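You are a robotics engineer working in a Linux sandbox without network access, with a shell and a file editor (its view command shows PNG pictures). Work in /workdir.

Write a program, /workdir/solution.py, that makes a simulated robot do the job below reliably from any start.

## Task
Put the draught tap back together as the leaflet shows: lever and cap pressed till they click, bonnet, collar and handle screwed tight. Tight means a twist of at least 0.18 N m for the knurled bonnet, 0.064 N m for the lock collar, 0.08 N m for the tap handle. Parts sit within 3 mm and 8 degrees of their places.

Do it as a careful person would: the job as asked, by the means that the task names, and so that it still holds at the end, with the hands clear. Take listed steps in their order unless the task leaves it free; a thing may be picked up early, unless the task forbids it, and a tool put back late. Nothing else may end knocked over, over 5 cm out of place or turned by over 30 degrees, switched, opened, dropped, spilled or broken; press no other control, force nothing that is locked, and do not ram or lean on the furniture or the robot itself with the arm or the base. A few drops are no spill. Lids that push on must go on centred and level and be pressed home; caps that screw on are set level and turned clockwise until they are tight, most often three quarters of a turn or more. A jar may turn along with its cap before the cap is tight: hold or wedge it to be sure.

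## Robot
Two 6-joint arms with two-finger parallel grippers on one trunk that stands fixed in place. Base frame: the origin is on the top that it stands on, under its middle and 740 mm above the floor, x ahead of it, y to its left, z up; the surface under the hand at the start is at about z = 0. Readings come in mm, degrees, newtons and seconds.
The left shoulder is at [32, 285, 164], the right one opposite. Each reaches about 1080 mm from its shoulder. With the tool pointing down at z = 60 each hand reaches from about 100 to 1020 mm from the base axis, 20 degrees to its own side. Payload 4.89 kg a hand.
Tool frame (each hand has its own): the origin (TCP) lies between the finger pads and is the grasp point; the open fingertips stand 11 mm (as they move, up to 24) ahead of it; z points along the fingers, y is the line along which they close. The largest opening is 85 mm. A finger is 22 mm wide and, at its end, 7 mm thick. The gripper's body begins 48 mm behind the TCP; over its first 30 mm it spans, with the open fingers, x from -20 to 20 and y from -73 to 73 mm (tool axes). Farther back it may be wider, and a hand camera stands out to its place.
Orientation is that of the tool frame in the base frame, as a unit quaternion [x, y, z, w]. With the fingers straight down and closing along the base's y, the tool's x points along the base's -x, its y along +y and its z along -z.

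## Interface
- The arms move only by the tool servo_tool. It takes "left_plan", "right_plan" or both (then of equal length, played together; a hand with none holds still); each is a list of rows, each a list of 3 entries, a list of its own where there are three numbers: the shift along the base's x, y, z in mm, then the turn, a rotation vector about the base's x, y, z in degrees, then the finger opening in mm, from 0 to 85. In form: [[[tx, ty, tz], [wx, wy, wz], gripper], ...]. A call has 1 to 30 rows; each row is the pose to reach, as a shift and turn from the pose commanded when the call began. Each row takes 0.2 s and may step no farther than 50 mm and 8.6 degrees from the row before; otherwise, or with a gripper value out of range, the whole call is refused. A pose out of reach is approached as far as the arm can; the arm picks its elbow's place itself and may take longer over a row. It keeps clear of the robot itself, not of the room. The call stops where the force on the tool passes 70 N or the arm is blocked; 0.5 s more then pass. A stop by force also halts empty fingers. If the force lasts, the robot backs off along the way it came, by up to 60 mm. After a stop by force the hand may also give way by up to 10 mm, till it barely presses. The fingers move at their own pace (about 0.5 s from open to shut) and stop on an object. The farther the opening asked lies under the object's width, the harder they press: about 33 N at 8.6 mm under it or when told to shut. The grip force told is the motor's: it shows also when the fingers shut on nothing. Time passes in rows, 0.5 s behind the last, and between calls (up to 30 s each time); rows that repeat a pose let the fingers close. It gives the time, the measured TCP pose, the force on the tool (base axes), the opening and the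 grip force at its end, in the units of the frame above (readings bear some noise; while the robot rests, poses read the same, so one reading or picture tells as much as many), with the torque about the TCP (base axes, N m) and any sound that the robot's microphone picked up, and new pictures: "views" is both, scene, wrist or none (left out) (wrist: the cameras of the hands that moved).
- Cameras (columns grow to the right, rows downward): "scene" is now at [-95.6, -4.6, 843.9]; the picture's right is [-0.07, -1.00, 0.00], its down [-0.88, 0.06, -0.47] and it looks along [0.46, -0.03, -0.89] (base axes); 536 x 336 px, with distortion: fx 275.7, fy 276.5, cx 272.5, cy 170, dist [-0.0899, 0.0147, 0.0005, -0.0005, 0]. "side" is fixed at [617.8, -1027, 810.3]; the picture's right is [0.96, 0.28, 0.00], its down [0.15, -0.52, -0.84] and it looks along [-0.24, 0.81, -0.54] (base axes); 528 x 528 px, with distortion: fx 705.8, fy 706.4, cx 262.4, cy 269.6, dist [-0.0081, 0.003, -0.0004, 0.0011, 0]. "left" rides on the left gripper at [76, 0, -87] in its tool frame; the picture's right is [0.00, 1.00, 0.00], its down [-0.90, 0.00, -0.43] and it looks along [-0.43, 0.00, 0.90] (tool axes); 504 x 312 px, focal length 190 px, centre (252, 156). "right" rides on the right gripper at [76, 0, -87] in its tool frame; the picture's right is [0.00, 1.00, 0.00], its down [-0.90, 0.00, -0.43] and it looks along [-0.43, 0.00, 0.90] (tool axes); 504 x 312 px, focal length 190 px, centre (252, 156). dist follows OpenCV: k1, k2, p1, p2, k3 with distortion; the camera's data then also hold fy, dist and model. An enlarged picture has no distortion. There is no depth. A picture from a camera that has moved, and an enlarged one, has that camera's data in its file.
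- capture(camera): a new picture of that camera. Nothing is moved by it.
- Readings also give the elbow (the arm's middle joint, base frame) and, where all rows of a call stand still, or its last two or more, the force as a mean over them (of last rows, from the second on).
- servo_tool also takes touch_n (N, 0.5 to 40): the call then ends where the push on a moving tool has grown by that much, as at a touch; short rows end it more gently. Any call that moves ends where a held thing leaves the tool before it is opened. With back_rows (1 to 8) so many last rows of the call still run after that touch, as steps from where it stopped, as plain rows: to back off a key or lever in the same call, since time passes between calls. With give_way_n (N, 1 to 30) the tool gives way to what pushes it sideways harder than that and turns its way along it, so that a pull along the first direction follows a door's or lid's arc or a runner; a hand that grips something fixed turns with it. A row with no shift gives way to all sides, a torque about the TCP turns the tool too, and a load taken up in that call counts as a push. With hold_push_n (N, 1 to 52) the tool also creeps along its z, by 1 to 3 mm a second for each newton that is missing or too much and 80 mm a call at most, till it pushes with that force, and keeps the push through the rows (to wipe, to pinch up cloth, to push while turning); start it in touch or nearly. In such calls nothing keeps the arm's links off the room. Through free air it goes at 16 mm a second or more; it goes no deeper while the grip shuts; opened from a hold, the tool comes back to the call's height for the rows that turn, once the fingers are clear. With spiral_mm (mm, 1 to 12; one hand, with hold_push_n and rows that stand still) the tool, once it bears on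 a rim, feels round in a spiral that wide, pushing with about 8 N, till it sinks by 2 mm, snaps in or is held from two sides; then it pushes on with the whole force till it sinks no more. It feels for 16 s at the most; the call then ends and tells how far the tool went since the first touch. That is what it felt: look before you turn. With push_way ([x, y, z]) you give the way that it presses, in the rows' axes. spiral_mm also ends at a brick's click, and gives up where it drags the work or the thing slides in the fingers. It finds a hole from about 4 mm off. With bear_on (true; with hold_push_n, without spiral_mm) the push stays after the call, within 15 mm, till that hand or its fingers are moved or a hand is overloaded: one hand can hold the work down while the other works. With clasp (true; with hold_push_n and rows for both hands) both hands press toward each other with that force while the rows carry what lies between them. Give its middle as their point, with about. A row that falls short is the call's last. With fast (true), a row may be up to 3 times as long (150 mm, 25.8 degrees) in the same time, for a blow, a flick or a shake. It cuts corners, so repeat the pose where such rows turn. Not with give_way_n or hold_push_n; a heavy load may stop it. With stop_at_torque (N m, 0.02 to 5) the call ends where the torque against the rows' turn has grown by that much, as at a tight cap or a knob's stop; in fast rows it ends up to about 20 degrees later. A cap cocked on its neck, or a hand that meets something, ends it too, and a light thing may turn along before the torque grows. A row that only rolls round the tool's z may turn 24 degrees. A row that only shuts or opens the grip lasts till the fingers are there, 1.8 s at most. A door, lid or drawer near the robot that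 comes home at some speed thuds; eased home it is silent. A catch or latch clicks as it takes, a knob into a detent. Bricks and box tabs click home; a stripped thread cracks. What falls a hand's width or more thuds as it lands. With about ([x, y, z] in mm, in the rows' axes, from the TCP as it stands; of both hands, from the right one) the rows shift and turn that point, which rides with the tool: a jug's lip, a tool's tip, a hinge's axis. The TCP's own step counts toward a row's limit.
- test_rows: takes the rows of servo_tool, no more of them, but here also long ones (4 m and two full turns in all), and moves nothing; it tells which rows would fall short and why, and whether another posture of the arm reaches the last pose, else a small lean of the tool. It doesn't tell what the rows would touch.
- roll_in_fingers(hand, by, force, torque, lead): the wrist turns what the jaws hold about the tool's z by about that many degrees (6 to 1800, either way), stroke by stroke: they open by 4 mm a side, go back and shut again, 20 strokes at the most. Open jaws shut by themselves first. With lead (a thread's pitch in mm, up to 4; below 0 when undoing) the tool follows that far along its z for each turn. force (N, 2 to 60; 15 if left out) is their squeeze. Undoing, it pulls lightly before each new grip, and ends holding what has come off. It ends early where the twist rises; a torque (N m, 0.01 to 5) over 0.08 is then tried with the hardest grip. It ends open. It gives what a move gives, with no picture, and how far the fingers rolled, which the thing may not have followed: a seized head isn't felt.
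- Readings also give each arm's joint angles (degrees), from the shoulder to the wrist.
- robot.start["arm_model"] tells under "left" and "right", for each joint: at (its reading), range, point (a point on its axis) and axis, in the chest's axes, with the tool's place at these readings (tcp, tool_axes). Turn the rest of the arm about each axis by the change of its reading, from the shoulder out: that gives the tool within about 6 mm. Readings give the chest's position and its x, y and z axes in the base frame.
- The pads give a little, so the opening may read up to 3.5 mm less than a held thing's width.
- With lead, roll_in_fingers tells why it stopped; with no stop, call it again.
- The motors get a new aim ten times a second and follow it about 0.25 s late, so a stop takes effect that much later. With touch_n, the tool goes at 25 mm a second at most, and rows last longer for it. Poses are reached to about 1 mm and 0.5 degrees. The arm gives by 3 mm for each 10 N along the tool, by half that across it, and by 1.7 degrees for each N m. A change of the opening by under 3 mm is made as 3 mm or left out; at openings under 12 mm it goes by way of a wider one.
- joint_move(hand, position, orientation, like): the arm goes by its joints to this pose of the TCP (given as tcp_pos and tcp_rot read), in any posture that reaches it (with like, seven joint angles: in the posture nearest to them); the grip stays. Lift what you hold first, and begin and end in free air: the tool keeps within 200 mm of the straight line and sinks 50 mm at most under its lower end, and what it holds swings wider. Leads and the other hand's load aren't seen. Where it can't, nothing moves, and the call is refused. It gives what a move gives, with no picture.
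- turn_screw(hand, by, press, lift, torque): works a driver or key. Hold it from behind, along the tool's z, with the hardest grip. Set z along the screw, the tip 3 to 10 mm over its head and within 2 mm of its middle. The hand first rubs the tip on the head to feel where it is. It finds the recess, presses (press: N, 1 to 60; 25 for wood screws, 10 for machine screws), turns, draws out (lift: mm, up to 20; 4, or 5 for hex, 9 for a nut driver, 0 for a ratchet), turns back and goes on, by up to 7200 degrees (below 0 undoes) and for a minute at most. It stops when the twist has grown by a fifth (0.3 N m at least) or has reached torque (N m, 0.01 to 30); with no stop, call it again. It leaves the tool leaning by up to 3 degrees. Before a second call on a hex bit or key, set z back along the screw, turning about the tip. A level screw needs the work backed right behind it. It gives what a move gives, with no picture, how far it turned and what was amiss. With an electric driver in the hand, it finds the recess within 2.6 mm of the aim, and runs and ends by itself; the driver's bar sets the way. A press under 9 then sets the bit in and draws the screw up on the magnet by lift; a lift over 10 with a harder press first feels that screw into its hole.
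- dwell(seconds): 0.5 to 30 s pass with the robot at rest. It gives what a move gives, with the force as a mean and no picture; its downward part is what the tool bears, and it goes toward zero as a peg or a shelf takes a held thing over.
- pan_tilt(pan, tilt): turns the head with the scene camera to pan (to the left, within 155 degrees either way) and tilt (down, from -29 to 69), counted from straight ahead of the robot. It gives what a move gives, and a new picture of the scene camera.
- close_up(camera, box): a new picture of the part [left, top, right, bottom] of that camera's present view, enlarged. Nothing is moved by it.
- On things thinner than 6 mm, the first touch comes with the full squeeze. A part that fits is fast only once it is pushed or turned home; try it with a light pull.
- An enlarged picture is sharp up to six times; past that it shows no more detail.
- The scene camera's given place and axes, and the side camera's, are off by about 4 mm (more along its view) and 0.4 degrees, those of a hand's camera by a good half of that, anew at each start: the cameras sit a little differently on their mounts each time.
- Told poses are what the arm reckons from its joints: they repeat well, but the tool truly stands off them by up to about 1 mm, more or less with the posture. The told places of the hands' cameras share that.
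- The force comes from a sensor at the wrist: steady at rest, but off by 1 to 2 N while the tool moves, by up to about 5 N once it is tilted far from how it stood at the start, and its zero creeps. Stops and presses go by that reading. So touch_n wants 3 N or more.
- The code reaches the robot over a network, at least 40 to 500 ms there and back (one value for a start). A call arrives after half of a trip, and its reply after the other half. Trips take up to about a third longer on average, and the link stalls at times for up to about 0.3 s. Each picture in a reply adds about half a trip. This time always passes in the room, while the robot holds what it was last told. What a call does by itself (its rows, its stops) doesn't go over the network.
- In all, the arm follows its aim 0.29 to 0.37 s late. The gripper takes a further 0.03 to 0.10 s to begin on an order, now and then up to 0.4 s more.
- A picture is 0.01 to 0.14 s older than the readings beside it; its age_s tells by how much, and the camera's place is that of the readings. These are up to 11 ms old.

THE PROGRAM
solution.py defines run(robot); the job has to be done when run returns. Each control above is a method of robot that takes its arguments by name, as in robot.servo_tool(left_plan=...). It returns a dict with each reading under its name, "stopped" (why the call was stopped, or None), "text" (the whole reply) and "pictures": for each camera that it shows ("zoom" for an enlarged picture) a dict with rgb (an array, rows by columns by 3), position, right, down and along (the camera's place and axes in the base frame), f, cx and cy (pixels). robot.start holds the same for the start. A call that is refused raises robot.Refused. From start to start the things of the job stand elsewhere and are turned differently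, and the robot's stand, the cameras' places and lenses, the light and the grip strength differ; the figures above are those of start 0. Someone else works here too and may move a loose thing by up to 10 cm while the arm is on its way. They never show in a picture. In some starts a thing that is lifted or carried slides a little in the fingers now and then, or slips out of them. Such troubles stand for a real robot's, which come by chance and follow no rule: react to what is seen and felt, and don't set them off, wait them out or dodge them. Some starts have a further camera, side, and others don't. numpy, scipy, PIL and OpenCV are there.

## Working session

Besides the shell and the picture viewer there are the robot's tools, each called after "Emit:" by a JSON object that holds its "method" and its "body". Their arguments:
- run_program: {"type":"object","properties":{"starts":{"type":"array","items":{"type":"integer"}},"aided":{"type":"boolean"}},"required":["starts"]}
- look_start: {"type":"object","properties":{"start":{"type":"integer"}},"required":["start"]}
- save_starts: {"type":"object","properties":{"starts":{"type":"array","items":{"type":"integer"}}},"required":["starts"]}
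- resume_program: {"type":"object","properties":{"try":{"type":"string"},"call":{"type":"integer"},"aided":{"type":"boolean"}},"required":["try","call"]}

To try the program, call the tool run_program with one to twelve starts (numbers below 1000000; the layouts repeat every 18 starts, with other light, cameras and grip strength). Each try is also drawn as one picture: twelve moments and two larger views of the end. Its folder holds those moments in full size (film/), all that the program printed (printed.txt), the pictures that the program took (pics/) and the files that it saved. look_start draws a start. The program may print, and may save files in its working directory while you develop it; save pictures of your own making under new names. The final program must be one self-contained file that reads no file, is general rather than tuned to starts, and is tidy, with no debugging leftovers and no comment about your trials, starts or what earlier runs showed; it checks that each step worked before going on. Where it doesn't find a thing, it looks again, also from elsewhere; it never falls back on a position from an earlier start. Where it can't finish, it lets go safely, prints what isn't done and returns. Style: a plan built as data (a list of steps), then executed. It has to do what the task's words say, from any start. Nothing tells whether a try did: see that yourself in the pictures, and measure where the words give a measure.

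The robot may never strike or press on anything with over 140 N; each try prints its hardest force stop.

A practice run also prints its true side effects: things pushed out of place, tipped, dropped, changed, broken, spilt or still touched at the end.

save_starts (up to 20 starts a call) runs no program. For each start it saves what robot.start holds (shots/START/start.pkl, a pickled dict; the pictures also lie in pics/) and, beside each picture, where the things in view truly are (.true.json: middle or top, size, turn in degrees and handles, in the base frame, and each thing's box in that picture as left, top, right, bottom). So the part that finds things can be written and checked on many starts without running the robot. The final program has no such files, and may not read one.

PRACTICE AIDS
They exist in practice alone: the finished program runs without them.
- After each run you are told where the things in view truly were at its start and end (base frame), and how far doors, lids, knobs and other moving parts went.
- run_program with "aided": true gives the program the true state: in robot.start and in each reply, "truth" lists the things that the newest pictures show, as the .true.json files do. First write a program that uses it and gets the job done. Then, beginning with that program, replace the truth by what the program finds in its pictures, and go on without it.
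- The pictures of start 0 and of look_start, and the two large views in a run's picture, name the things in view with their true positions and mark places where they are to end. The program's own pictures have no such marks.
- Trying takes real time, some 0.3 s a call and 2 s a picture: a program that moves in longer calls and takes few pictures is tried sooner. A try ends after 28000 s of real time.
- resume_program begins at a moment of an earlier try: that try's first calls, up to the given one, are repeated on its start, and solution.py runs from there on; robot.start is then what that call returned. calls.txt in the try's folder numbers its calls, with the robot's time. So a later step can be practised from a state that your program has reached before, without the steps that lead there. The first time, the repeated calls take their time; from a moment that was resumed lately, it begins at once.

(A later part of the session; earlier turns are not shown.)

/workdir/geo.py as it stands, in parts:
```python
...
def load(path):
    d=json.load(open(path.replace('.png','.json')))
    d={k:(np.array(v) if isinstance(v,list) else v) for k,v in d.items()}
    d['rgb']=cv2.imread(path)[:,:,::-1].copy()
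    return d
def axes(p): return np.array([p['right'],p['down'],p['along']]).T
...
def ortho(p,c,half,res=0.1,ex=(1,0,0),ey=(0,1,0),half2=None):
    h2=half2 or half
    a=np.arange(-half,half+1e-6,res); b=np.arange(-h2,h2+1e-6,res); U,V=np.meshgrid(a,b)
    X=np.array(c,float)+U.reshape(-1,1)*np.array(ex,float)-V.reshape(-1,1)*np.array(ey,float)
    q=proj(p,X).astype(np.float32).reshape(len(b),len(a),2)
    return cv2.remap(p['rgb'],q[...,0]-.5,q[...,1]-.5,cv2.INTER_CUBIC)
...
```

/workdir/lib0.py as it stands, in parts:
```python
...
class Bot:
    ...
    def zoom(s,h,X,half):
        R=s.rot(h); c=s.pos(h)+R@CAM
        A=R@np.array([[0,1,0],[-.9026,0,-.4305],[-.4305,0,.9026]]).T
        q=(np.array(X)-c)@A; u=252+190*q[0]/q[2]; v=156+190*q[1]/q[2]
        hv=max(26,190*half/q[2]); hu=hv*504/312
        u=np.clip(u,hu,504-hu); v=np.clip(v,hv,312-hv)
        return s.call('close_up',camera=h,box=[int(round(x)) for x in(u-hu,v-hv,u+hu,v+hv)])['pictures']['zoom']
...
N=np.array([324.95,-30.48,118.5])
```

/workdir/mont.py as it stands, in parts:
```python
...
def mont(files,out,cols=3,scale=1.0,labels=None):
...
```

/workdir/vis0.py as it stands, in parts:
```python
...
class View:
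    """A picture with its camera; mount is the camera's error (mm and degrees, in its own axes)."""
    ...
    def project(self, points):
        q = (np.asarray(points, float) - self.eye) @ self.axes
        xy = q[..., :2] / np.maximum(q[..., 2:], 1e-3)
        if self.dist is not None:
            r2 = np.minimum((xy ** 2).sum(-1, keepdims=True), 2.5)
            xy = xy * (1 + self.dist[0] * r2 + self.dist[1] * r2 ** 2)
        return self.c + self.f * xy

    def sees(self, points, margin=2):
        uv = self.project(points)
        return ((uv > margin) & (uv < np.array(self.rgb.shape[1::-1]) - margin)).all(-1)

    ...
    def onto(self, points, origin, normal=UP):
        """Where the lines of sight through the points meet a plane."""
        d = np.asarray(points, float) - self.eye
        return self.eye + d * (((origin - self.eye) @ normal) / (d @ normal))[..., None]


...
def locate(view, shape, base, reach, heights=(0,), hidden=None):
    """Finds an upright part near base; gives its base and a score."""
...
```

Emit:
{"method": "run_program", "body": {"starts": [18,19,20,21,22,23,24,25,26], "aided": true}}

```text
start 18: the program ran to its end; ended at 5 s after 6 calls; force stops 0; side effects: none; picture: runs/021_start18/film.png
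truly, at the start (base frame, mm): ball seat middle [161.0, 24.0, 5.0], turned -77.0 degrees; bearing cup middle [277.0, -256.0, 5.0], turned -168.0 degrees; ball lever middle [352.0, -132.0, 6.0], turned -60.0 degrees; knurled bonnet middle [400.0, 40.0, 9.0], turned -94.0 degrees; lock collar middle [475.0, 87.0, 5.0], turned -102.0 degrees; tap handle middle [525.0, -262.0, 58.0], turned -52.0 degrees; handle cap middle [157.0, -164.0, 10.0], turned -43.0 degrees; tap leaflet middle [618.0, 80.0, 133.0], turned -95.0 degrees; drying board middle [503.0, -235.0, 14.0], turned -52.0 degrees
truly, at the end (base frame, mm): ball seat middle [161.0, 24.0, 5.0], turned -77.0 degrees; bearing cup middle [277.0, -256.0, 5.0], turned -168.0 degrees; ball lever middle [352.0, -132.0, 6.0], turned -60.0 degrees; knurled bonnet middle [400.0, 40.0, 9.0], turned -94.0 degrees; lock collar middle [475.0, 87.0, 5.0], turned -102.0 degrees; tap handle middle [525.0, -262.0, 58.0], turned -52.0 degrees; handle cap middle [157.0, -164.0, 10.0], turned -43.0 degrees; drying board middle [503.0, -235.0, 14.0], turned -52.0 degrees

start 19: the program ran to its end; ended at 4 s after 6 calls; force stops 0; side effects: none; picture: runs/021_start19/film.png
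truly, at the start (base frame, mm): ball seat middle [196.0, 116.0, 5.0], turned 62.0 degrees; bearing cup middle [184.0, -139.0, 5.0], turned 170.0 degrees; ball lever middle [361.0, -133.0, 16.0], turned 177.0 degrees; knurled bonnet middle [163.0, 219.0, 9.0], turned -81.0 degrees; lock collar middle [292.0, 168.0, 5.0], turned -37.0 degrees; tap handle middle [324.0, -164.0, 58.0], turned -115.0 degrees; handle cap middle [388.0, 78.0, 10.0], turned 176.0 degrees; tap leaflet middle [542.0, 116.0, 133.0], turned -90.0 degrees; drying board middle [339.0, -132.0, 14.0], turned -115.0 degrees
truly, at the end (base frame, mm): ball seat middle [196.0, 116.0, 5.0], turned 62.0 degrees; bearing cup middle [184.0, -139.0, 5.0], turned 170.0 degrees; ball lever middle [361.0, -133.0, 16.0], turned 177.0 degrees; knurled bonnet middle [163.0, 219.0, 9.0], turned -81.0 degrees; lock collar middle [292.0, 168.0, 5.0], turned -37.0 degrees; tap handle middle [324.0, -164.0, 58.0], turned -115.0 degrees; handle cap middle [388.0, 78.0, 10.0], turned 176.0 degrees; tap leaflet middle [542.0, 116.0, 133.0], turned -90.0 degrees

start 20: the program ran to its end; ended at 4 s after 6 calls; force stops 0; side effects: none; picture: runs/021_start20/film.png
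truly, at the start (base frame, mm): ball seat middle [141.0, -116.0, 5.0], turned -34.0 degrees; bearing cup middle [262.0, -139.0, 5.0], turned -28.0 degrees; ball lever middle [204.0, -158.0, 6.0], turned -53.0 degrees; knurled bonnet middle [208.0, 43.0, 9.0], turned 18.0 degrees; lock collar middle [468.0, 68.0, 5.0], turned 57.0 degrees; tap handle middle [396.0, -290.0, 58.0], turned -102.0 degrees; handle cap middle [476.0, -39.0, 10.0], turned 35.0 degrees; tap leaflet middle [623.0, -149.0, 133.0], turned -87.0 degrees; drying board middle [404.0, -256.0, 14.0], turned -102.0 degrees
truly, at the end (base frame, mm): ball seat middle [141.0, -116.0, 5.0], turned -34.0 degrees; bearing cup middle [262.0, -139.0, 5.0], turned -28.0 degrees; ball lever middle [204.0, -158.0, 6.0], turned -53.0 degrees; knurled bonnet middle [208.0, 43.0, 9.0], turned 18.0 degrees; lock collar middle [468.0, 68.0, 5.0], turned 57.0 degrees; tap handle middle [396.0, -290.0, 58.0], turned -102.0 degrees; handle cap middle [476.0, -39.0, 10.0], turned 35.0 degrees; drying board middle [404.0, -256.0, 14.0], turned -102.0 degrees; tap leaflet middle [623.0, -149.0, 133.0], turned -87.0 degrees

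start 21: the program ran to its end; ended at 6 s after 6 calls; force stops 0; side effects: none; picture: runs/021_start21/film.png
truly, at the start (base frame, mm): ball seat middle [179.0, 209.0, 5.0], turned 141.0 degrees; bearing cup middle [188.0, -27.0, 5.0], turned -35.0 degrees; ball lever middle [264.0, 142.0, 6.0], turned -87.0 degrees; knurled bonnet middle [-30.0, 160.0, 9.0], turned 137.0 degrees; lock collar middle [324.0, 216.0, 5.0], turned -63.0 degrees; tap handle middle [214.0, -172.0, 58.0], turned -72.0 degrees; handle cap middle [49.0, -115.0, 10.0], turned -50.0 degrees; tap leaflet middle [524.0, 142.0, 133.0], turned -94.0 degrees; drying board middle [203.0, -139.0, 14.0], turned -72.0 degrees
truly, at the end (base frame, mm): ball seat middle [179.0, 209.0, 5.0], turned 141.0 degrees; bearing cup middle [188.0, -27.0, 5.0], turned -35.0 degrees; ball lever middle [264.0, 142.0, 6.0], turned -87.0 degrees; knurled bonnet middle [-30.0, 160.0, 9.0], turned 137.0 degrees; lock collar middle [324.0, 216.0, 5.0], turned -63.0 degrees; tap handle middle [214.0, -172.0, 58.0], turned -72.0 degrees; handle cap middle [49.0, -115.0, 10.0], turned -50.0 degrees; tap leaflet middle [524.0, 142.0, 133.0], turned -94.0 degrees

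start 22: the program ran to its end; ended at 6 s after 6 calls; force stops 0; side effects: none; picture: runs/021_start22/film.png
truly, at the start (base frame, mm): ball seat middle [409.0, -15.0, 5.0], turned 137.0 degrees; bearing cup middle [451.0, -60.0, 5.0], turned 111.0 degrees; ball lever middle [419.0, 155.0, 6.0], turned 123.0 degrees; knurled bonnet middle [131.0, 135.0, 9.0], turned 56.0 degrees; lock collar middle [318.0, 186.0, 5.0], turned 80.0 degrees; tap handle middle [409.0, -197.0, 58.0], turned -100.0 degrees; handle cap middle [223.0, 62.0, 10.0], turned -129.0 degrees; tap leaflet middle [609.0, 48.0, 133.0], turned -80.0 degrees; drying board middle [415.0, -163.0, 14.0], turned -100.0 degrees
truly, at the end (base frame, mm): ball seat middle [409.0, -15.0, 5.0], turned 137.0 degrees; bearing cup middle [451.0, -60.0, 5.0], turned 111.0 degrees; ball lever middle [419.0, 155.0, 6.0], turned 123.0 degrees; knurled bonnet middle [131.0, 135.0, 9.0], turned 56.0 degrees; lock collar middle [318.0, 186.0, 5.0], turned 80.0 degrees; tap handle middle [409.0, -197.0, 58.0], turned -100.0 degrees; handle cap middle [223.0, 62.0, 10.0], turned -129.0 degrees

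start 23: the program ran to its end; ended at 4 s after 6 calls; force stops 0; side effects: none; picture: runs/021_start23/film.png
truly, at the start (base frame, mm): ball seat middle [342.0, -112.0, 5.0], turned 93.0 degrees; bearing cup middle [297.0, -204.0, 5.0], turned -170.0 degrees; ball lever middle [245.0, -306.0, 6.0], turned -94.0 degrees; knurled bonnet middle [422.0, 303.0, 9.0], turned 134.0 degrees; lock collar middle [339.0, 351.0, 5.0], turned 175.0 degrees; tap handle middle [438.0, -173.0, 58.0], turned -86.0 degrees; handle cap middle [181.0, -59.0, 10.0], turned -97.0 degrees; tap leaflet middle [593.0, -17.0, 133.0], turned -89.0 degrees; drying board middle [436.0, -138.0, 14.0], turned -86.0 degrees
truly, at the end (base frame, mm): ball seat middle [342.0, -112.0, 5.0], turned 93.0 degrees; bearing cup middle [297.0, -204.0, 5.0], turned -170.0 degrees; ball lever middle [245.0, -306.0, 6.0], turned -94.0 degrees; knurled bonnet middle [422.0, 303.0, 9.0], turned 134.0 degrees; lock collar middle [339.0, 351.0, 5.0], turned 175.0 degrees; tap handle middle [438.0, -173.0, 58.0], turned -86.0 degrees; handle cap middle [181.0, -59.0, 10.0], turned -97.0 degrees

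start 24: the program ran to its end; ended at 5 s after 6 calls; force stops 0; side effects: none; picture: runs/021_start24/film.png
truly, at the start (base frame, mm): ball seat middle [475.0, 141.0, 5.0], turned -137.0 degrees; bearing cup middle [432.0, 96.0, 5.0], turned 75.0 degrees; ball lever middle [222.0, 24.0, 6.0], turned -26.0 degrees; knurled bonnet middle [270.0, 174.0, 9.0], turned -126.0 degrees; lock collar middle [170.0, -47.0, 5.0], turned -147.0 degrees; tap handle middle [365.0, -119.0, 58.0], turned -101.0 degrees; handle cap middle [324.0, 188.0, 10.0], turned 174.0 degrees; tap leaflet middle [630.0, -22.0, 133.0], turned -83.0 degrees; drying board middle [371.0, -85.0, 14.0], turned -101.0 degrees
truly, at the end (base frame, mm): ball seat middle [475.0, 141.0, 5.0], turned -137.0 degrees; bearing cup middle [432.0, 96.0, 5.0], turned 75.0 degrees; ball lever middle [222.0, 24.0, 6.0], turned -26.0 degrees; knurled bonnet middle [270.0, 174.0, 9.0], turned -126.0 degrees; lock collar middle [170.0, -47.0, 5.0], turned -147.0 degrees; tap handle middle [365.0, -119.0, 58.0], turned -101.0 degrees; handle cap middle [324.0, 188.0, 10.0], turned 174.0 degrees

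start 25: the program ran to its end; ended at 5 s after 6 calls; force stops 0; side effects: none; picture: runs/021_start25/film.png
truly, at the start (base frame, mm): ball seat middle [390.0, 223.0, 5.0], turned 80.0 degrees; bearing cup middle [435.0, -30.0, 5.0], turned 120.0 degrees; ball lever middle [175.0, -119.0, 6.0], turned -102.0 degrees; knurled bonnet middle [188.0, 50.0, 9.0], turned 158.0 degrees; lock collar middle [482.0, -15.0, 5.0], turned 84.0 degrees; tap handle middle [416.0, -209.0, 58.0], turned -87.0 degrees; handle cap middle [304.0, -186.0, 10.0], turned 33.0 degrees; tap leaflet middle [637.0, 20.0, 133.0], turned -98.0 degrees; drying board middle [415.0, -174.0, 14.0], turned -87.0 degrees
truly, at the end (base frame, mm): ball seat middle [390.0, 223.0, 5.0], turned 80.0 degrees; bearing cup middle [435.0, -30.0, 5.0], turned 120.0 degrees; ball lever middle [175.0, -119.0, 6.0], turned -102.0 degrees; knurled bonnet middle [188.0, 50.0, 9.0], turned 158.0 degrees; lock collar middle [482.0, -15.0, 5.0], turned 84.0 degrees; tap handle middle [416.0, -209.0, 58.0], turned -87.0 degrees; handle cap middle [304.0, -186.0, 10.0], turned 33.0 degrees

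start 26: the program ran to its end; ended at 5 s after 6 calls; force stops 0; side effects: none; picture: runs/021_start26/film.png
truly, at the start (base frame, mm): ball seat middle [470.0, -96.0, 5.0], turned 111.0 degrees; bearing cup middle [480.0, -21.0, 5.0], turned 117.0 degrees; ball lever middle [197.0, -58.0, 6.0], turned -90.0 degrees; knurled bonnet middle [332.0, -120.0, 9.0], turned 11.0 degrees; lock collar middle [235.0, 28.0, 5.0], turned 13.0 degrees; tap handle middle [392.0, -276.0, 58.0], turned -123.0 degrees; handle cap middle [312.0, -256.0, 10.0], turned -100.0 degrees; tap leaflet middle [613.0, 58.0, 133.0], turned -90.0 degrees; drying board middle [411.0, -247.0, 14.0], turned -123.0 degrees
truly, at the end (base frame, mm): ball seat middle [470.0, -96.0, 5.0], turned 111.0 degrees; bearing cup middle [480.0, -21.0, 5.0], turned 117.0 degrees; ball lever middle [197.0, -58.0, 6.0], turned -90.0 degrees; knurled bonnet middle [332.0, -120.0, 9.0], turned 11.0 degrees; lock collar middle [235.0, 28.0, 5.0], turned 13.0 degrees; tap handle middle [392.0, -276.0, 58.0], turned -123.0 degrees; handle cap middle [312.0, -256.0, 10.0], turned -100.0 degrees; drying board middle [411.0, -247.0, 14.0], turned -123.0 degrees
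```

Emit:
{"method": "run_program", "body": {"starts": [27,28,29,30,31,32,33,34,35], "aided": true}}

```text
start 27: the program ran to its end; ended at 5 s after 6 calls; force stops 0; side effects: none; picture: runs/022_start27/film.png
truly, at the start (base frame, mm): ball seat middle [310.0, -151.0, 5.0], turned -109.0 degrees; bearing cup middle [180.0, -105.0, 5.0], turned 61.0 degrees; ball lever middle [293.0, -61.0, 12.0], turned -143.0 degrees; knurled bonnet middle [435.0, 139.0, 9.0], turned -13.0 degrees; lock collar middle [435.0, 70.0, 5.0], turned -21.0 degrees; tap handle middle [464.0, -246.0, 58.0], turned -60.0 degrees; handle cap middle [189.0, 67.0, 10.0], turned -48.0 degrees; tap leaflet middle [617.0, 118.0, 133.0], turned -94.0 degrees; drying board middle [446.0, -215.0, 14.0], turned -60.0 degrees
truly, at the end (base frame, mm): ball seat middle [310.0, -151.0, 5.0], turned -109.0 degrees; bearing cup middle [180.0, -105.0, 5.0], turned 61.0 degrees; ball lever middle [293.0, -61.0, 12.0], turned -143.0 degrees; knurled bonnet middle [435.0, 139.0, 9.0], turned -13.0 degrees; lock collar middle [435.0, 70.0, 5.0], turned -21.0 degrees; tap handle middle [464.0, -246.0, 58.0], turned -60.0 degrees; handle cap middle [189.0, 67.0, 10.0], turned -48.0 degrees; drying board middle [446.0, -215.0, 14.0], turned -60.0 degrees

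start 28: the program ran to its end; ended at 4 s after 6 calls; force stops 0; side effects: none; picture: runs/022_start28/film.png
truly, at the start (base frame, mm): ball seat middle [185.0, 97.0, 5.0], turned 29.0 degrees; bearing cup middle [236.0, 2.0, 5.0], turned 174.0 degrees; ball lever middle [357.0, 8.0, 6.0], turned -51.0 degrees; knurled bonnet middle [76.0, 230.0, 9.0], turned 130.0 degrees; lock collar middle [216.0, 315.0, 5.0], turned 55.0 degrees; tap handle middle [357.0, -122.0, 58.0], turned -85.0 degrees; handle cap middle [255.0, -214.0, 10.0], turned -61.0 degrees; tap leaflet middle [541.0, 234.0, 133.0], turned -106.0 degrees; drying board middle [354.0, -87.0, 14.0], turned -85.0 degrees
truly, at the end (base frame, mm): ball seat middle [185.0, 97.0, 5.0], turned 29.0 degrees; bearing cup middle [236.0, 2.0, 5.0], turned 174.0 degrees; ball lever middle [357.0, 8.0, 6.0], turned -51.0 degrees; knurled bonnet middle [76.0, 230.0, 9.0], turned 130.0 degrees; lock collar middle [216.0, 315.0, 5.0], turned 55.0 degrees; tap handle middle [357.0, -122.0, 58.0], turned -85.0 degrees; handle cap middle [255.0, -214.0, 10.0], turned -61.0 degrees; tap leaflet middle [541.0, 234.0, 133.0], turned -106.0 degrees

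start 29: the program ran to its end; ended at 5 s after 6 calls; force stops 0; side effects: none; picture: runs/022_start29/film.png
truly, at the start (base frame, mm): ball seat middle [223.0, 290.0, 5.0], turned 17.0 degrees; bearing cup middle [311.0, -306.0, 5.0], turned 108.0 degrees; ball lever middle [366.0, 22.0, 6.0], turned 29.0 degrees; knurled bonnet middle [411.0, 155.0, 9.0], turned 113.0 degrees; lock collar middle [411.0, 100.0, 5.0], turned 171.0 degrees; tap handle middle [307.0, -167.0, 58.0], turned -96.0 degrees; handle cap middle [407.0, -45.0, 10.0], turned 101.0 degrees; tap leaflet middle [581.0, 112.0, 133.0], turned -85.0 degrees; drying board middle [310.0, -132.0, 14.0], turned -96.0 degrees
truly, at the end (base frame, mm): ball seat middle [223.0, 290.0, 5.0], turned 17.0 degrees; bearing cup middle [311.0, -306.0, 5.0], turned 108.0 degrees; ball lever middle [366.0, 22.0, 6.0], turned 29.0 degrees; knurled bonnet middle [411.0, 155.0, 9.0], turned 113.0 degrees; lock collar middle [411.0, 100.0, 5.0], turned 171.0 degrees; tap handle middle [307.0, -167.0, 58.0], turned -96.0 degrees; handle cap middle [407.0, -45.0, 10.0], turned 101.0 degrees; tap leaflet middle [581.0, 112.0, 133.0], turned -85.0 degrees

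start 30: the program ran to its end; ended at 4 s after 6 calls; force stops 0; side effects: none; picture: runs/022_start30/film.png
truly, at the start (base frame, mm): ball seat middle [385.0, 137.0, 5.0], turned -149.0 degrees; bearing cup middle [440.0, -68.0, 5.0], turned -13.0 degrees; ball lever middle [253.0, -169.0, 6.0], turned -94.0 degrees; knurled bonnet middle [322.0, -53.0, 9.0], turned 100.0 degrees; lock collar middle [178.0, 0.0, 5.0], turned 144.0 degrees; tap handle middle [386.0, -228.0, 58.0], turned -91.0 degrees; handle cap middle [214.0, -109.0, 10.0], turned 21.0 degrees; tap leaflet middle [595.0, 12.0, 133.0], turned -86.0 degrees; drying board middle [386.0, -193.0, 14.0], turned -91.0 degrees
truly, at the end (base frame, mm): ball seat middle [385.0, 137.0, 5.0], turned -149.0 degrees; bearing cup middle [440.0, -68.0, 5.0], turned -13.0 degrees; ball lever middle [253.0, -169.0, 6.0], turned -94.0 degrees; knurled bonnet middle [322.0, -53.0, 9.0], turned 100.0 degrees; lock collar middle [178.0, 0.0, 5.0], turned 144.0 degrees; tap handle middle [386.0, -228.0, 58.0], turned -91.0 degrees; handle cap middle [214.0, -109.0, 10.0], turned 21.0 degrees

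start 31: the program ran to its end; ended at 6 s after 6 calls; force stops 0; side effects: none; picture: runs/022_start31/film.png
truly, at the start (base frame, mm): ball seat middle [274.0, 151.0, 5.0], turned -59.0 degrees; bearing cup middle [256.0, -269.0, 5.0], turned -82.0 degrees; ball lever middle [151.0, -98.0, 6.0], turned -92.0 degrees; knurled bonnet middle [404.0, -3.0, 9.0], turned -70.0 degrees; lock collar middle [397.0, 198.0, 5.0], turned -31.0 degrees; tap handle middle [376.0, -262.0, 58.0], turned -77.0 degrees; handle cap middle [322.0, 84.0, 10.0], turned 0.0 degrees; tap leaflet middle [566.0, 79.0, 133.0], turned -98.0 degrees; drying board middle [368.0, -228.0, 14.0], turned -77.0 degrees
truly, at the end (base frame, mm): ball seat middle [274.0, 151.0, 5.0], turned -59.0 degrees; bearing cup middle [256.0, -269.0, 5.0], turned -82.0 degrees; ball lever middle [151.0, -98.0, 6.0], turned -92.0 degrees; knurled bonnet middle [404.0, -3.0, 9.0], turned -70.0 degrees; lock collar middle [397.0, 198.0, 5.0], turned -31.0 degrees; tap handle middle [376.0, -262.0, 58.0], turned -77.0 degrees; handle cap middle [322.0, 84.0, 10.0], turned 0.0 degrees; drying board middle [368.0, -228.0, 14.0], turned -77.0 degrees

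start 32: the program ran to its end; ended at 5 s after 6 calls; force stops 0; side effects: none; picture: runs/022_start32/film.png
truly, at the start (base frame, mm): ball seat middle [439.0, 30.0, 5.0], turned 138.0 degrees; bearing cup middle [354.0, -133.0, 5.0], turned 26.0 degrees; ball lever middle [344.0, -251.0, 16.0], turned -58.0 degrees; knurled bonnet middle [237.0, 1.0, 9.0], turned -139.0 degrees; lock collar middle [445.0, 90.0, 5.0], turned -139.0 degrees; tap handle middle [317.0, -282.0, 58.0], turned -100.0 degrees; handle cap middle [309.0, -133.0, 10.0], turned -163.0 degrees; tap leaflet middle [585.0, -9.0, 133.0], turned -92.0 degrees; drying board middle [323.0, -247.0, 14.0], turned -100.0 degrees
truly, at the end (base frame, mm): ball seat middle [439.0, 30.0, 5.0], turned 138.0 degrees; bearing cup middle [354.0, -133.0, 5.0], turned 26.0 degrees; ball lever middle [344.0, -251.0, 16.0], turned -58.0 degrees; knurled bonnet middle [237.0, 1.0, 9.0], turned -139.0 degrees; lock collar middle [445.0, 90.0, 5.0], turned -139.0 degrees; tap handle middle [317.0, -282.0, 58.0], turned -100.0 degrees; handle cap middle [309.0, -133.0, 10.0], turned -163.0 degrees; drying board middle [323.0, -247.0, 14.0], turned -100.0 degrees

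start 33: the program ran to its end; ended at 4 s after 6 calls; force stops 0; side effects: none; picture: runs/022_start33/film.png
truly, at the start (base frame, mm): ball seat middle [370.0, 54.0, 5.0], turned -28.0 degrees; bearing cup middle [243.0, 68.0, 5.0], turned -21.0 degrees; ball lever middle [222.0, 132.0, 6.0], turned -152.0 degrees; knurled bonnet middle [47.0, 97.0, 9.0], turned -170.0 degrees; lock collar middle [372.0, 168.0, 5.0], turned 64.0 degrees; tap handle middle [291.0, -250.0, 58.0], turned -82.0 degrees; handle cap middle [140.0, -44.0, 10.0], turned -99.0 degrees; tap leaflet middle [537.0, 62.0, 133.0], turned -93.0 degrees
truly, at the end (base frame, mm): ball seat middle [370.0, 54.0, 5.0], turned -28.0 degrees; bearing cup middle [243.0, 68.0, 5.0], turned -21.0 degrees; ball lever middle [222.0, 132.0, 6.0], turned -152.0 degrees; knurled bonnet middle [47.0, 97.0, 9.0], turned -170.0 degrees; lock collar middle [372.0, 168.0, 5.0], turned 64.0 degrees; tap handle middle [291.0, -250.0, 58.0], turned -82.0 degrees; handle cap middle [140.0, -44.0, 10.0], turned -99.0 degrees

start 34: the program crashed; ended at 0 s after 1 calls; force stops 0; side effects: none; picture: runs/022_start34/film.png
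truly, at the start (base frame, mm): ball seat middle [272.0, 210.0, 5.0], turned 16.0 degrees; bearing cup middle [423.0, -155.0, 5.0], turned -108.0 degrees; ball lever middle [183.0, -1.0, 6.0], turned 39.0 degrees; knurled bonnet middle [164.0, 195.0, 9.0], turned 62.0 degrees; lock collar middle [214.0, 414.0, 5.0], turned 174.0 degrees; tap handle middle [242.0, -152.0, 58.0], turned -92.0 degrees; handle cap middle [347.0, 22.0, 10.0], turned 23.0 degrees; tap leaflet middle [535.0, 127.0, 133.0], turned -85.0 degrees; drying board middle [244.0, -117.0, 14.0], turned -92.0 degrees
truly, at the end (base frame, mm): ball seat middle [272.0, 210.0, 5.0], turned 16.0 degrees; bearing cup middle [423.0, -155.0, 5.0], turned -108.0 degrees; ball lever middle [183.0, -1.0, 6.0], turned 39.0 degrees; knurled bonnet middle [164.0, 195.0, 9.0], turned 62.0 degrees; lock collar middle [214.0, 414.0, 5.0], turned 174.0 degrees; tap handle middle [242.0, -152.0, 58.0], turned -92.0 degrees; handle cap middle [347.0, 22.0, 10.0], turned 23.0 degrees; tap leaflet middle [535.0, 127.0, 133.0], turned -85.0 degrees; drying board middle [244.0, -117.0, 14.0], turned -92.0 degrees
Traceback (most recent call last):
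  File "solution.py", line 7, in run
    r=robot.servo_tool(**plan); T={}
Refused: row 1 steps farther than a row can; nothing moved

start 35: the program ran to its end; ended at 7 s after 6 calls; force stops 0; side effects: none; picture: runs/022_start35/film.png
truly, at the start (base frame, mm): ball seat middle [107.0, -2.0, 5.0], turned 156.0 degrees; bearing cup middle [390.0, -151.0, 5.0], turned -157.0 degrees; ball lever middle [475.0, -319.0, 6.0], turned -118.0 degrees; knurled bonnet middle [462.0, -86.0, 9.0], turned 11.0 degrees; lock collar middle [325.0, 22.0, 5.0], turned -34.0 degrees; tap handle middle [359.0, -368.0, 58.0], turned -62.0 degrees; handle cap middle [326.0, -195.0, 10.0], turned -103.0 degrees; tap leaflet middle [635.0, -61.0, 133.0], turned -90.0 degrees; drying board middle [343.0, -337.0, 14.0], turned -62.0 degrees
truly, at the end (base frame, mm): ball seat middle [107.0, -2.0, 5.0], turned 156.0 degrees; bearing cup middle [390.0, -151.0, 5.0], turned -157.0 degrees; ball lever middle [475.0, -319.0, 6.0], turned -118.0 degrees; knurled bonnet middle [462.0, -86.0, 9.0], turned 11.0 degrees; lock collar middle [325.0, 22.0, 5.0], turned -34.0 degrees; tap handle middle [359.0, -368.0, 58.0], turned -62.0 degrees; handle cap middle [326.0, -195.0, 10.0], turned -103.0 degrees; drying board middle [343.0, -337.0, 14.0], turned -62.0 degrees
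```

```bash
cd /workdir; python - <<'E'
import pickle
for s in range(18):
    d=pickle.load(open(f'shots/{s}/start.pkl','rb'))
    print(s,d['left_tcp_pos'],d['left_joint angles'],d['right_tcp_pos'],d['right_joint angles'],d['chest position'],d['arm_model']['left']['point'][0],d['arm_model']['right']['point'][0])
E
cat > t4.py <<'E'
from geo import *; from mont import mont; import glob,sys
def mosaic(d,res=1.5):
    out=None
    for f in sorted(glob.glob(d+'/pics/*zoom.png')):
        P=load(f); im=ortho(P,[280,0,0],500,res=res,ex=(0,-1,0),ey=(1,0,0),half2=400)
        P['rgb']=np.full_like(P['rgb'],255); m=ortho(P,[280,0,0],500,res=res,ex=(0,-1,0),ey=(1,0,0),half2=400)[...,0]>254
        out=np.zeros_like(im) if out is None else out; out[m]=im[m]
    return out[:,:,::-1]
ds=[d for d in sorted(glob.glob('runs/02[12]_*'),key=lambda d:int(d.split('start')[1])) if '34' not in d[-2:]]
sel=eval(sys.argv[1])
mont([mosaic(ds[i]) for i in sel],'v/a.png',3,1,[ds[i][-2:] for i in sel])
E
python t4.py "range(9)"
```

```text
0 [529.7, 185.5, 402.1] [11.8, 2.6, 0.0, 79.3, 82.0, 90.0, 11.7] [505.9, -242.6, 397.9] [5.5, -3.7, 0.0, 86.1, 82.3, 90.0, 5.5] [0.0, 0.1, 163.9] [60.0, 420.0, 0.0] [60.0, -420.0, 0.0]
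1 [505.6, 345.4, 393.6] [-7.7, -7.7, 0.0, 90.3, 82.6, 90.0, -7.7] [545.7, -131.8, 299.4] [16.9, 7.9, 0.0, 88.5, 96.5, 90.0, 17.0] [-0.1, 0.1, 163.8] [60.0, 420.0, 0.0] [60.0, -420.0, 0.0]
2 [543.8, 138.0, 325.5] [16.4, 7.0, 0.0, 85.6, 92.7, 90.0, 16.4] [533.6, -334.5, 373.7] [-6.0, -3.9, 0.0, 89.9, 86.0, 90.0, -6.0] [0.0, 0.0, 164.0] [60.0, 420.0, 0.0] [60.0, -420.0, 0.0]
3 [494.2, 505.3, 337.7] [-28.7, -9.6, 0.0, 100.2, 90.7, 90.0, -28.8] [386.6, 39.1, 309.5] [40.8, 7.7, 0.0, 87.3, 94.9, 90.0, 40.8] [0.1, 0.2, 164.0] [60.0, 420.0, 0.0] [60.0, -420.0, 0.0]
4 [557.9, 437.9, 336.4] [-17.6, -1.6, 0.0, 93.2, 91.6, 90.1, -17.7] [543.9, -138.1, 358.0] [16.4, 7.0, 0.0, 80.9, 88.0, 90.1, 16.4] [0.0, 0.1, 164.0] [60.0, 420.0, 0.0] [60.0, -420.0, 0.0]
5 [611.3, 198.8, 306.8] [8.9, 12.0, 0.0, 82.6, 94.5, 90.0, 8.8] [556.4, -334.3, 355.2] [-5.7, -0.8, 0.0, 89.6, 88.7, 90.0, -5.7] [-0.1, 0.0, 164.0] [60.0, 420.0, 0.0] [60.0, -420.0, 0.0]
6 [442.0, 399.6, 326.0] [-17.5, -18.3, 0.0, 108.2, 89.9, 90.0, -17.5] [555.2, -79.5, 384.8] [21.6, 13.2, 0.0, 69.7, 82.9, 90.0, 21.6] [0.1, 0.0, 164.0] [60.0, 420.0, 0.0] [60.0, -420.0, 0.0]
7 [507.4, 240.0, 384.5] [5.8, -3.6, 0.0, 88.0, 84.3, 90.0, 5.8] [511.8, -229.7, 378.9] [7.0, -2.6, 0.0, 87.9, 85.4, 90.0, 7.0] [-0.0, -0.1, 164.3] [60.0, 420.0, 0.0] [60.0, -420.0, 0.0]
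8 [559.7, 37.6, 341.6] [25.1, 16.8, 0.0, 71.3, 88.1, 90.0, 25.2] [462.2, -317.9, 390.1] [-4.7, -13.0, 0.0, 95.1, 82.1, 89.9, -4.6] [0.1, 0.1, 164.2] [60.0, 420.0, 0.0] [60.0, -420.0, 0.0]
9 [534.2, 173.0, 361.7] [13.0, 3.5, 0.0, 84.2, 87.7, 90.0, 13.2] [512.5, -228.9, 338.8] [7.1, -2.6, 0.0, 93.7, 91.2, 90.1, 7.1] [-0.0, 0.2, 164.0] [60.0, 420.0, 0.0] [60.0, -420.0, 0.0]
10 [505.8, 399.6, 406.3] [-14.8, -8.3, 0.0, 88.9, 80.6, 90.0, -14.8] [553.4, -90.3, 338.1] [20.7, 11.7, 0.0, 78.4, 90.1, 90.0, 20.6] [-0.1, -0.1, 163.9] [60.0, 420.0, 0.0] [60.0, -420.0, 0.0]
11 [476.8, 436.3, 374.0] [-20.9, -13.0, 0.0, 97.4, 84.6, 90.0, -20.9] [467.2, -84.5, 406.7] [24.7, 3.0, 0.0, 78.1, 81.2, 89.9, 24.7] [-0.0, -0.0, 163.9] [60.0, 420.0, 0.0] [60.0, -420.0, 0.0]
12 [545.3, 133.0, 301.2] [16.8, 7.8, 0.0, 88.3, 96.1, 90.0, 17.0] [515.4, -223.3, 395.8] [7.7, -1.5, 0.0, 84.3, 82.8, 90.1, 7.9] [-0.1, 0.1, 163.9] [60.0, 420.0, 0.0] [60.0, -420.0, 0.0]
13 [570.2, 354.9, 359.5] [-7.8, 0.7, 0.0, 87.5, 88.1, 90.0, -7.8] [539.6, -155.1, 351.3] [14.7, 5.3, 0.0, 83.8, 89.1, 89.9, 14.8] [0.0, -0.0, 164.0] [60.0, 420.0, 0.0] [60.0, -420.0, 0.0]
14 [543.3, 140.1, 353.1] [16.2, 6.8, 0.0, 81.8, 88.7, 90.0, 16.3] [508.7, -346.3, 338.3] [-7.8, -7.8, 0.0, 98.5, 90.6, 90.0, -7.8] [-0.1, 0.2, 163.7] [60.0, 420.0, 0.0] [60.0, -420.0, 0.0]
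15 [532.2, 445.4, 353.5] [-19.5, -5.2, 0.0, 94.0, 88.8, 90.0, -19.6] [556.2, -73.8, 334.3] [22.1, 13.3, 0.0, 76.9, 90.3, 90.1, 22.1] [-0.0, 0.2, 163.9] [60.0, 420.0, 0.0] [60.0, -420.0, 0.0]
16 [456.2, 535.7, 318.1] [-35.2, -13.8, 0.0, 106.2, 92.4, 90.0, -35.2] [383.5, 60.6, 353.6] [42.6, 9.7, 0.0, 78.5, 88.2, 90.0, 42.6] [0.1, 0.1, 164.1] [60.0, 420.0, 0.0] [60.0, -420.0, 0.0]
17 [474.1, 14.4, 387.9] [31.1, 10.2, 0.0, 72.8, 82.9, 90.0, 31.0] [421.7, -471.2, 389.9] [-29.6, -20.1, 0.0, 100.0, 79.9, 90.0, -29.4] [0.1, -0.0, 164.1] [60.0, 420.0, 0.0] [60.0, -420.0, 0.0]
```

View /workdir/v/a.png

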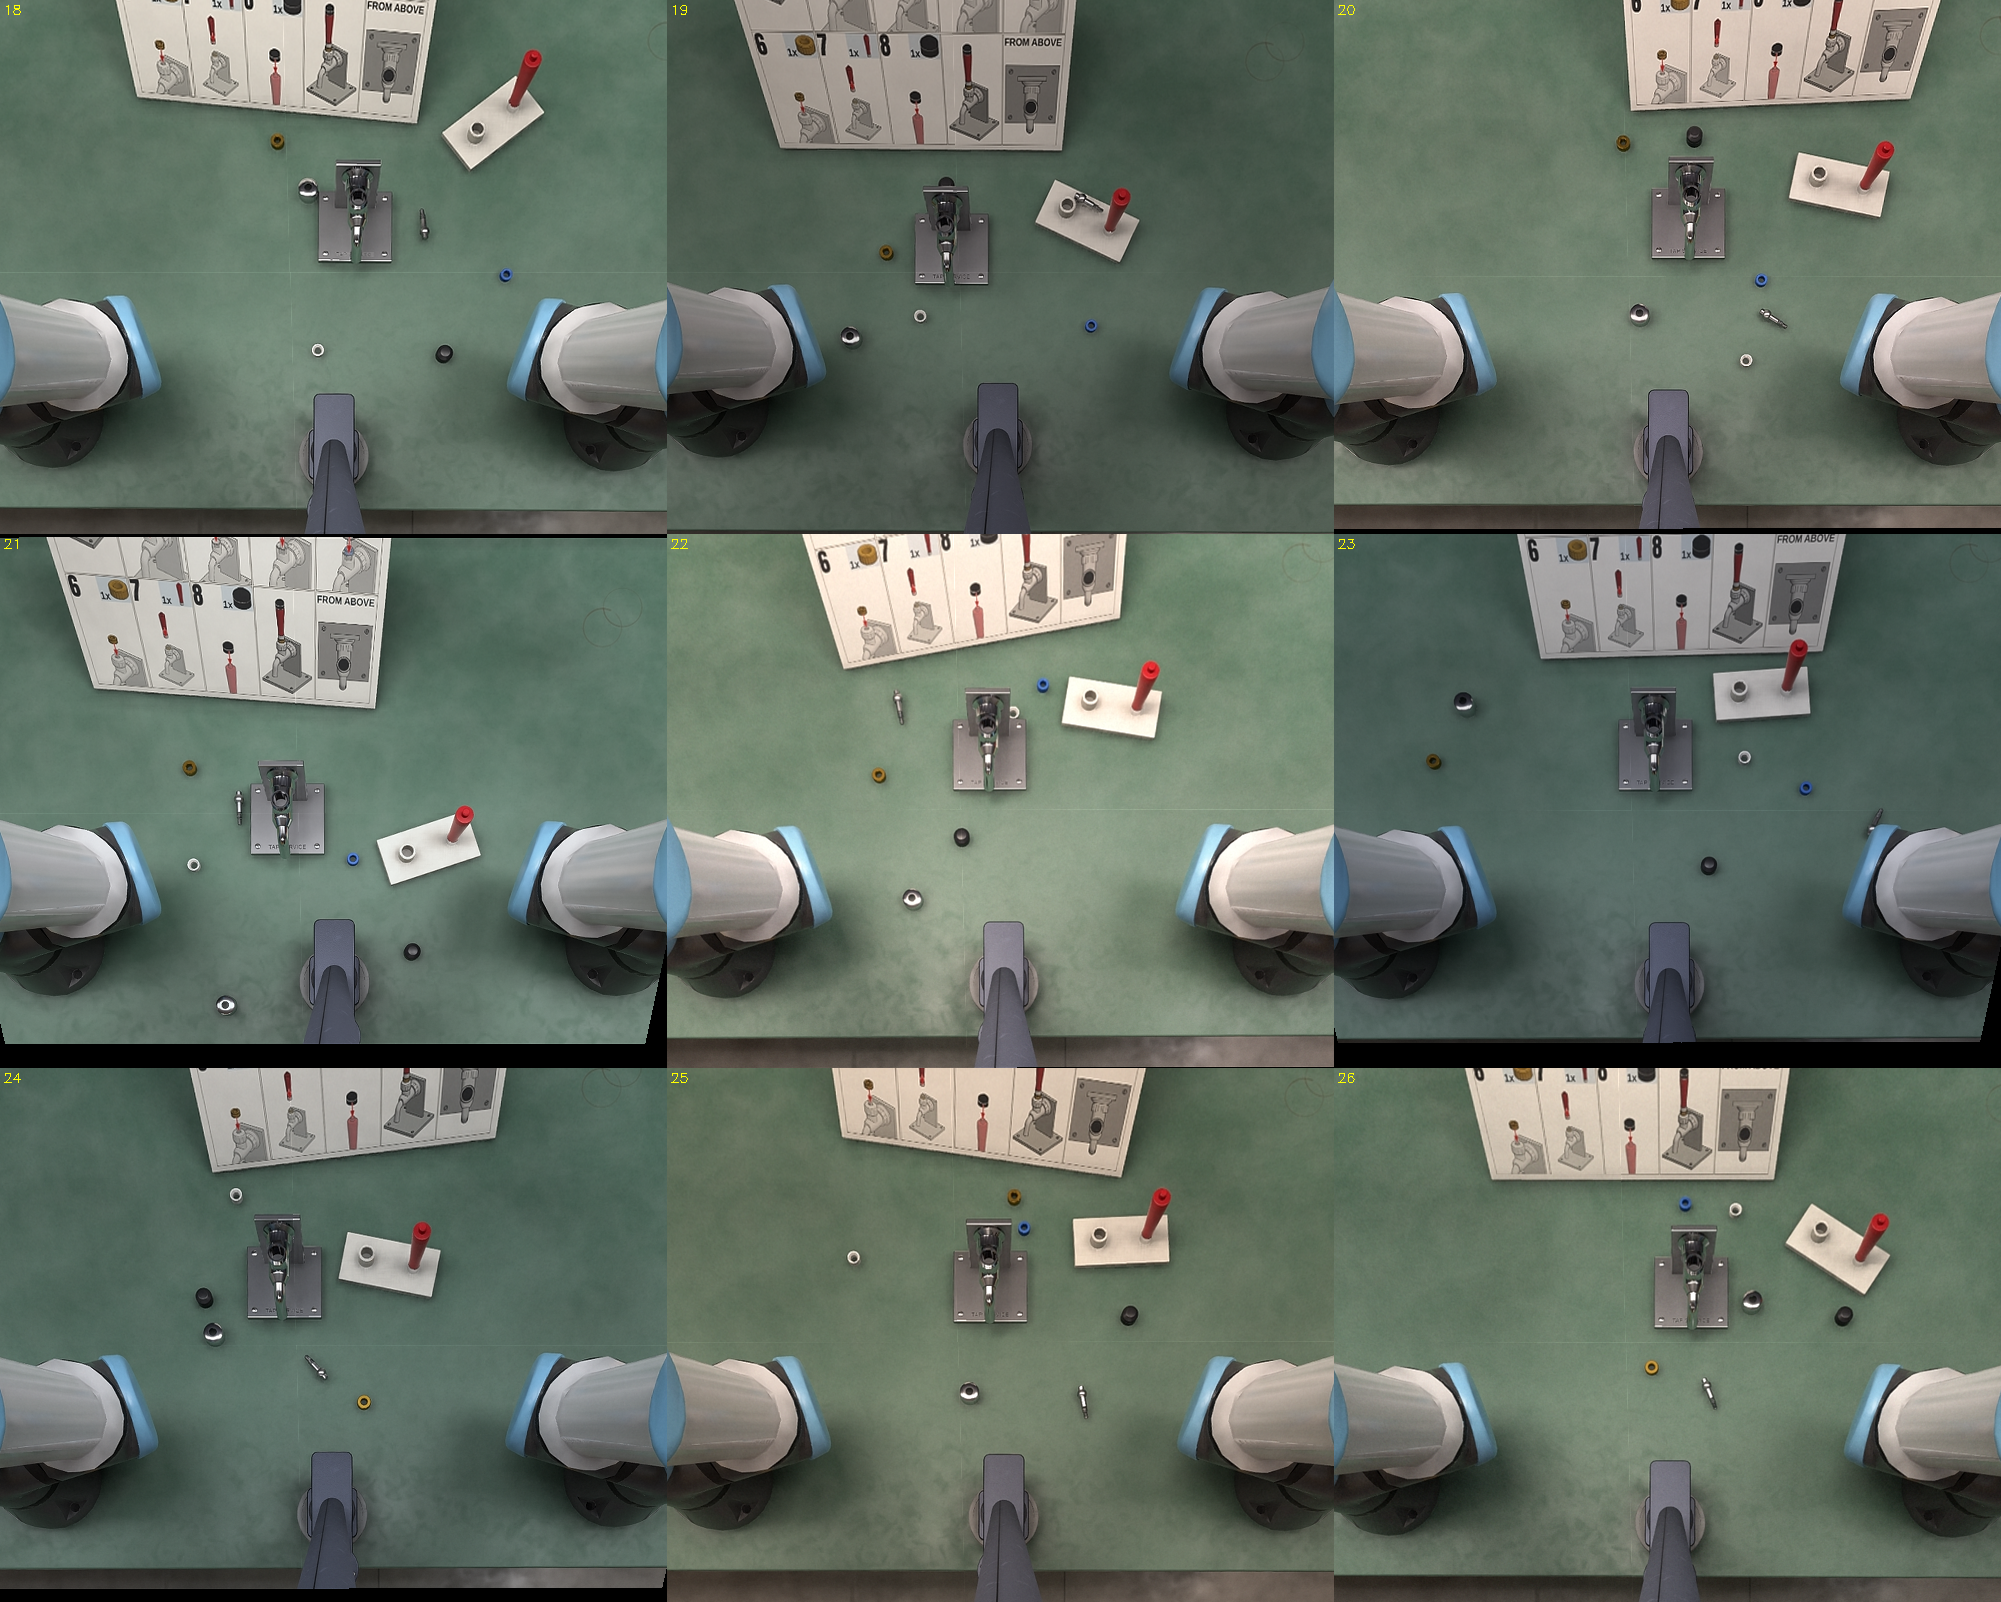

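```bash
cd /workdir; cat > t5.py <<'E'
import glob
exec(open('lib0.py').read()); exec(open('vis0.py').read())
from geo import load; from mont import mont
fs=[f for r in ('002','003','004','005','006') for f in sorted(glob.glob(f'runs/{r}_start0/pics/*.png'))]
for f in fs:
    try: P=load(f)
    except Exception: continue
    v=View(P); 
    if np.linalg.norm(v.eye-N)<330 and v.sees(N-[0,0,100]) and P['f']<700: print(f,v.eye,round(P['f']),v.axes[:,2])
E
python t5.py
```

```text
runs/003_start0/pics/017_right.png [315.7 -30.5 245.5] 190 [ 0.43 -0.01 -0.9 ]
```

```bash
cd /workdir; cat > t5.py <<'E'
import glob
exec(open('lib0.py').read()); exec(open('vis0.py').read())
from geo import load; from mont import mont
def wire(im,v,c,half,k,col):
    import itertools
    C=np.array(list(itertools.product((-1,1),repeat=3)))
    for i in range(8):
        for j in range(i):
            if np.abs(C[i]-C[j]).sum()==2:
                a,b=v.project(np.array(c)+C[[i,j]]*half)*k; cv2.line(im,tuple((a*8).astype(int)),tuple((b*8).astype(int)),col,1,cv2.LINE_AA,3)
ims=[]
for f,m,k,sh in (('runs/003_start0/pics/017_right.png',M,2.2,0),('runs/020_start0/pics/008_zoom.png',np.zeros(6),2.2,1)):
    v=View(load(f),m); im=cv2.resize(v.rgb[:,:,::-1],None,fx=k,fy=k,interpolation=cv2.INTER_CUBIC)
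    n=N.copy()
    if sh:
        n=locate(v,__import__('types').SimpleNamespace(),n,5) if 0 else v.onto(v.eye+v.axes@np.r_[(np.array([408,204.5])-v.c)/v.f,1],N); print(n)
    n[2]=0
    wire(im,v,n+[8,0,4],np.array([51,54,4]),k,(0,0,255)); wire(im,v,n+[47,0,59],np.array([4,29,51]),k,(0,255,255)); wire(im,v,n+[5,0,90],np.array([38,15,15]),k,(255,255,0)); wire(im,v,n+[-42,0,80],np.array([10,7,22]),k,(255,0,255))
    ims.append(im[:, 250:900] if not sh else im[350:1000,650:])
mont(ims,'v/a.png',2,1)
E
python t5.py
```

```text
[319.11 -22.9  118.5 ]
```

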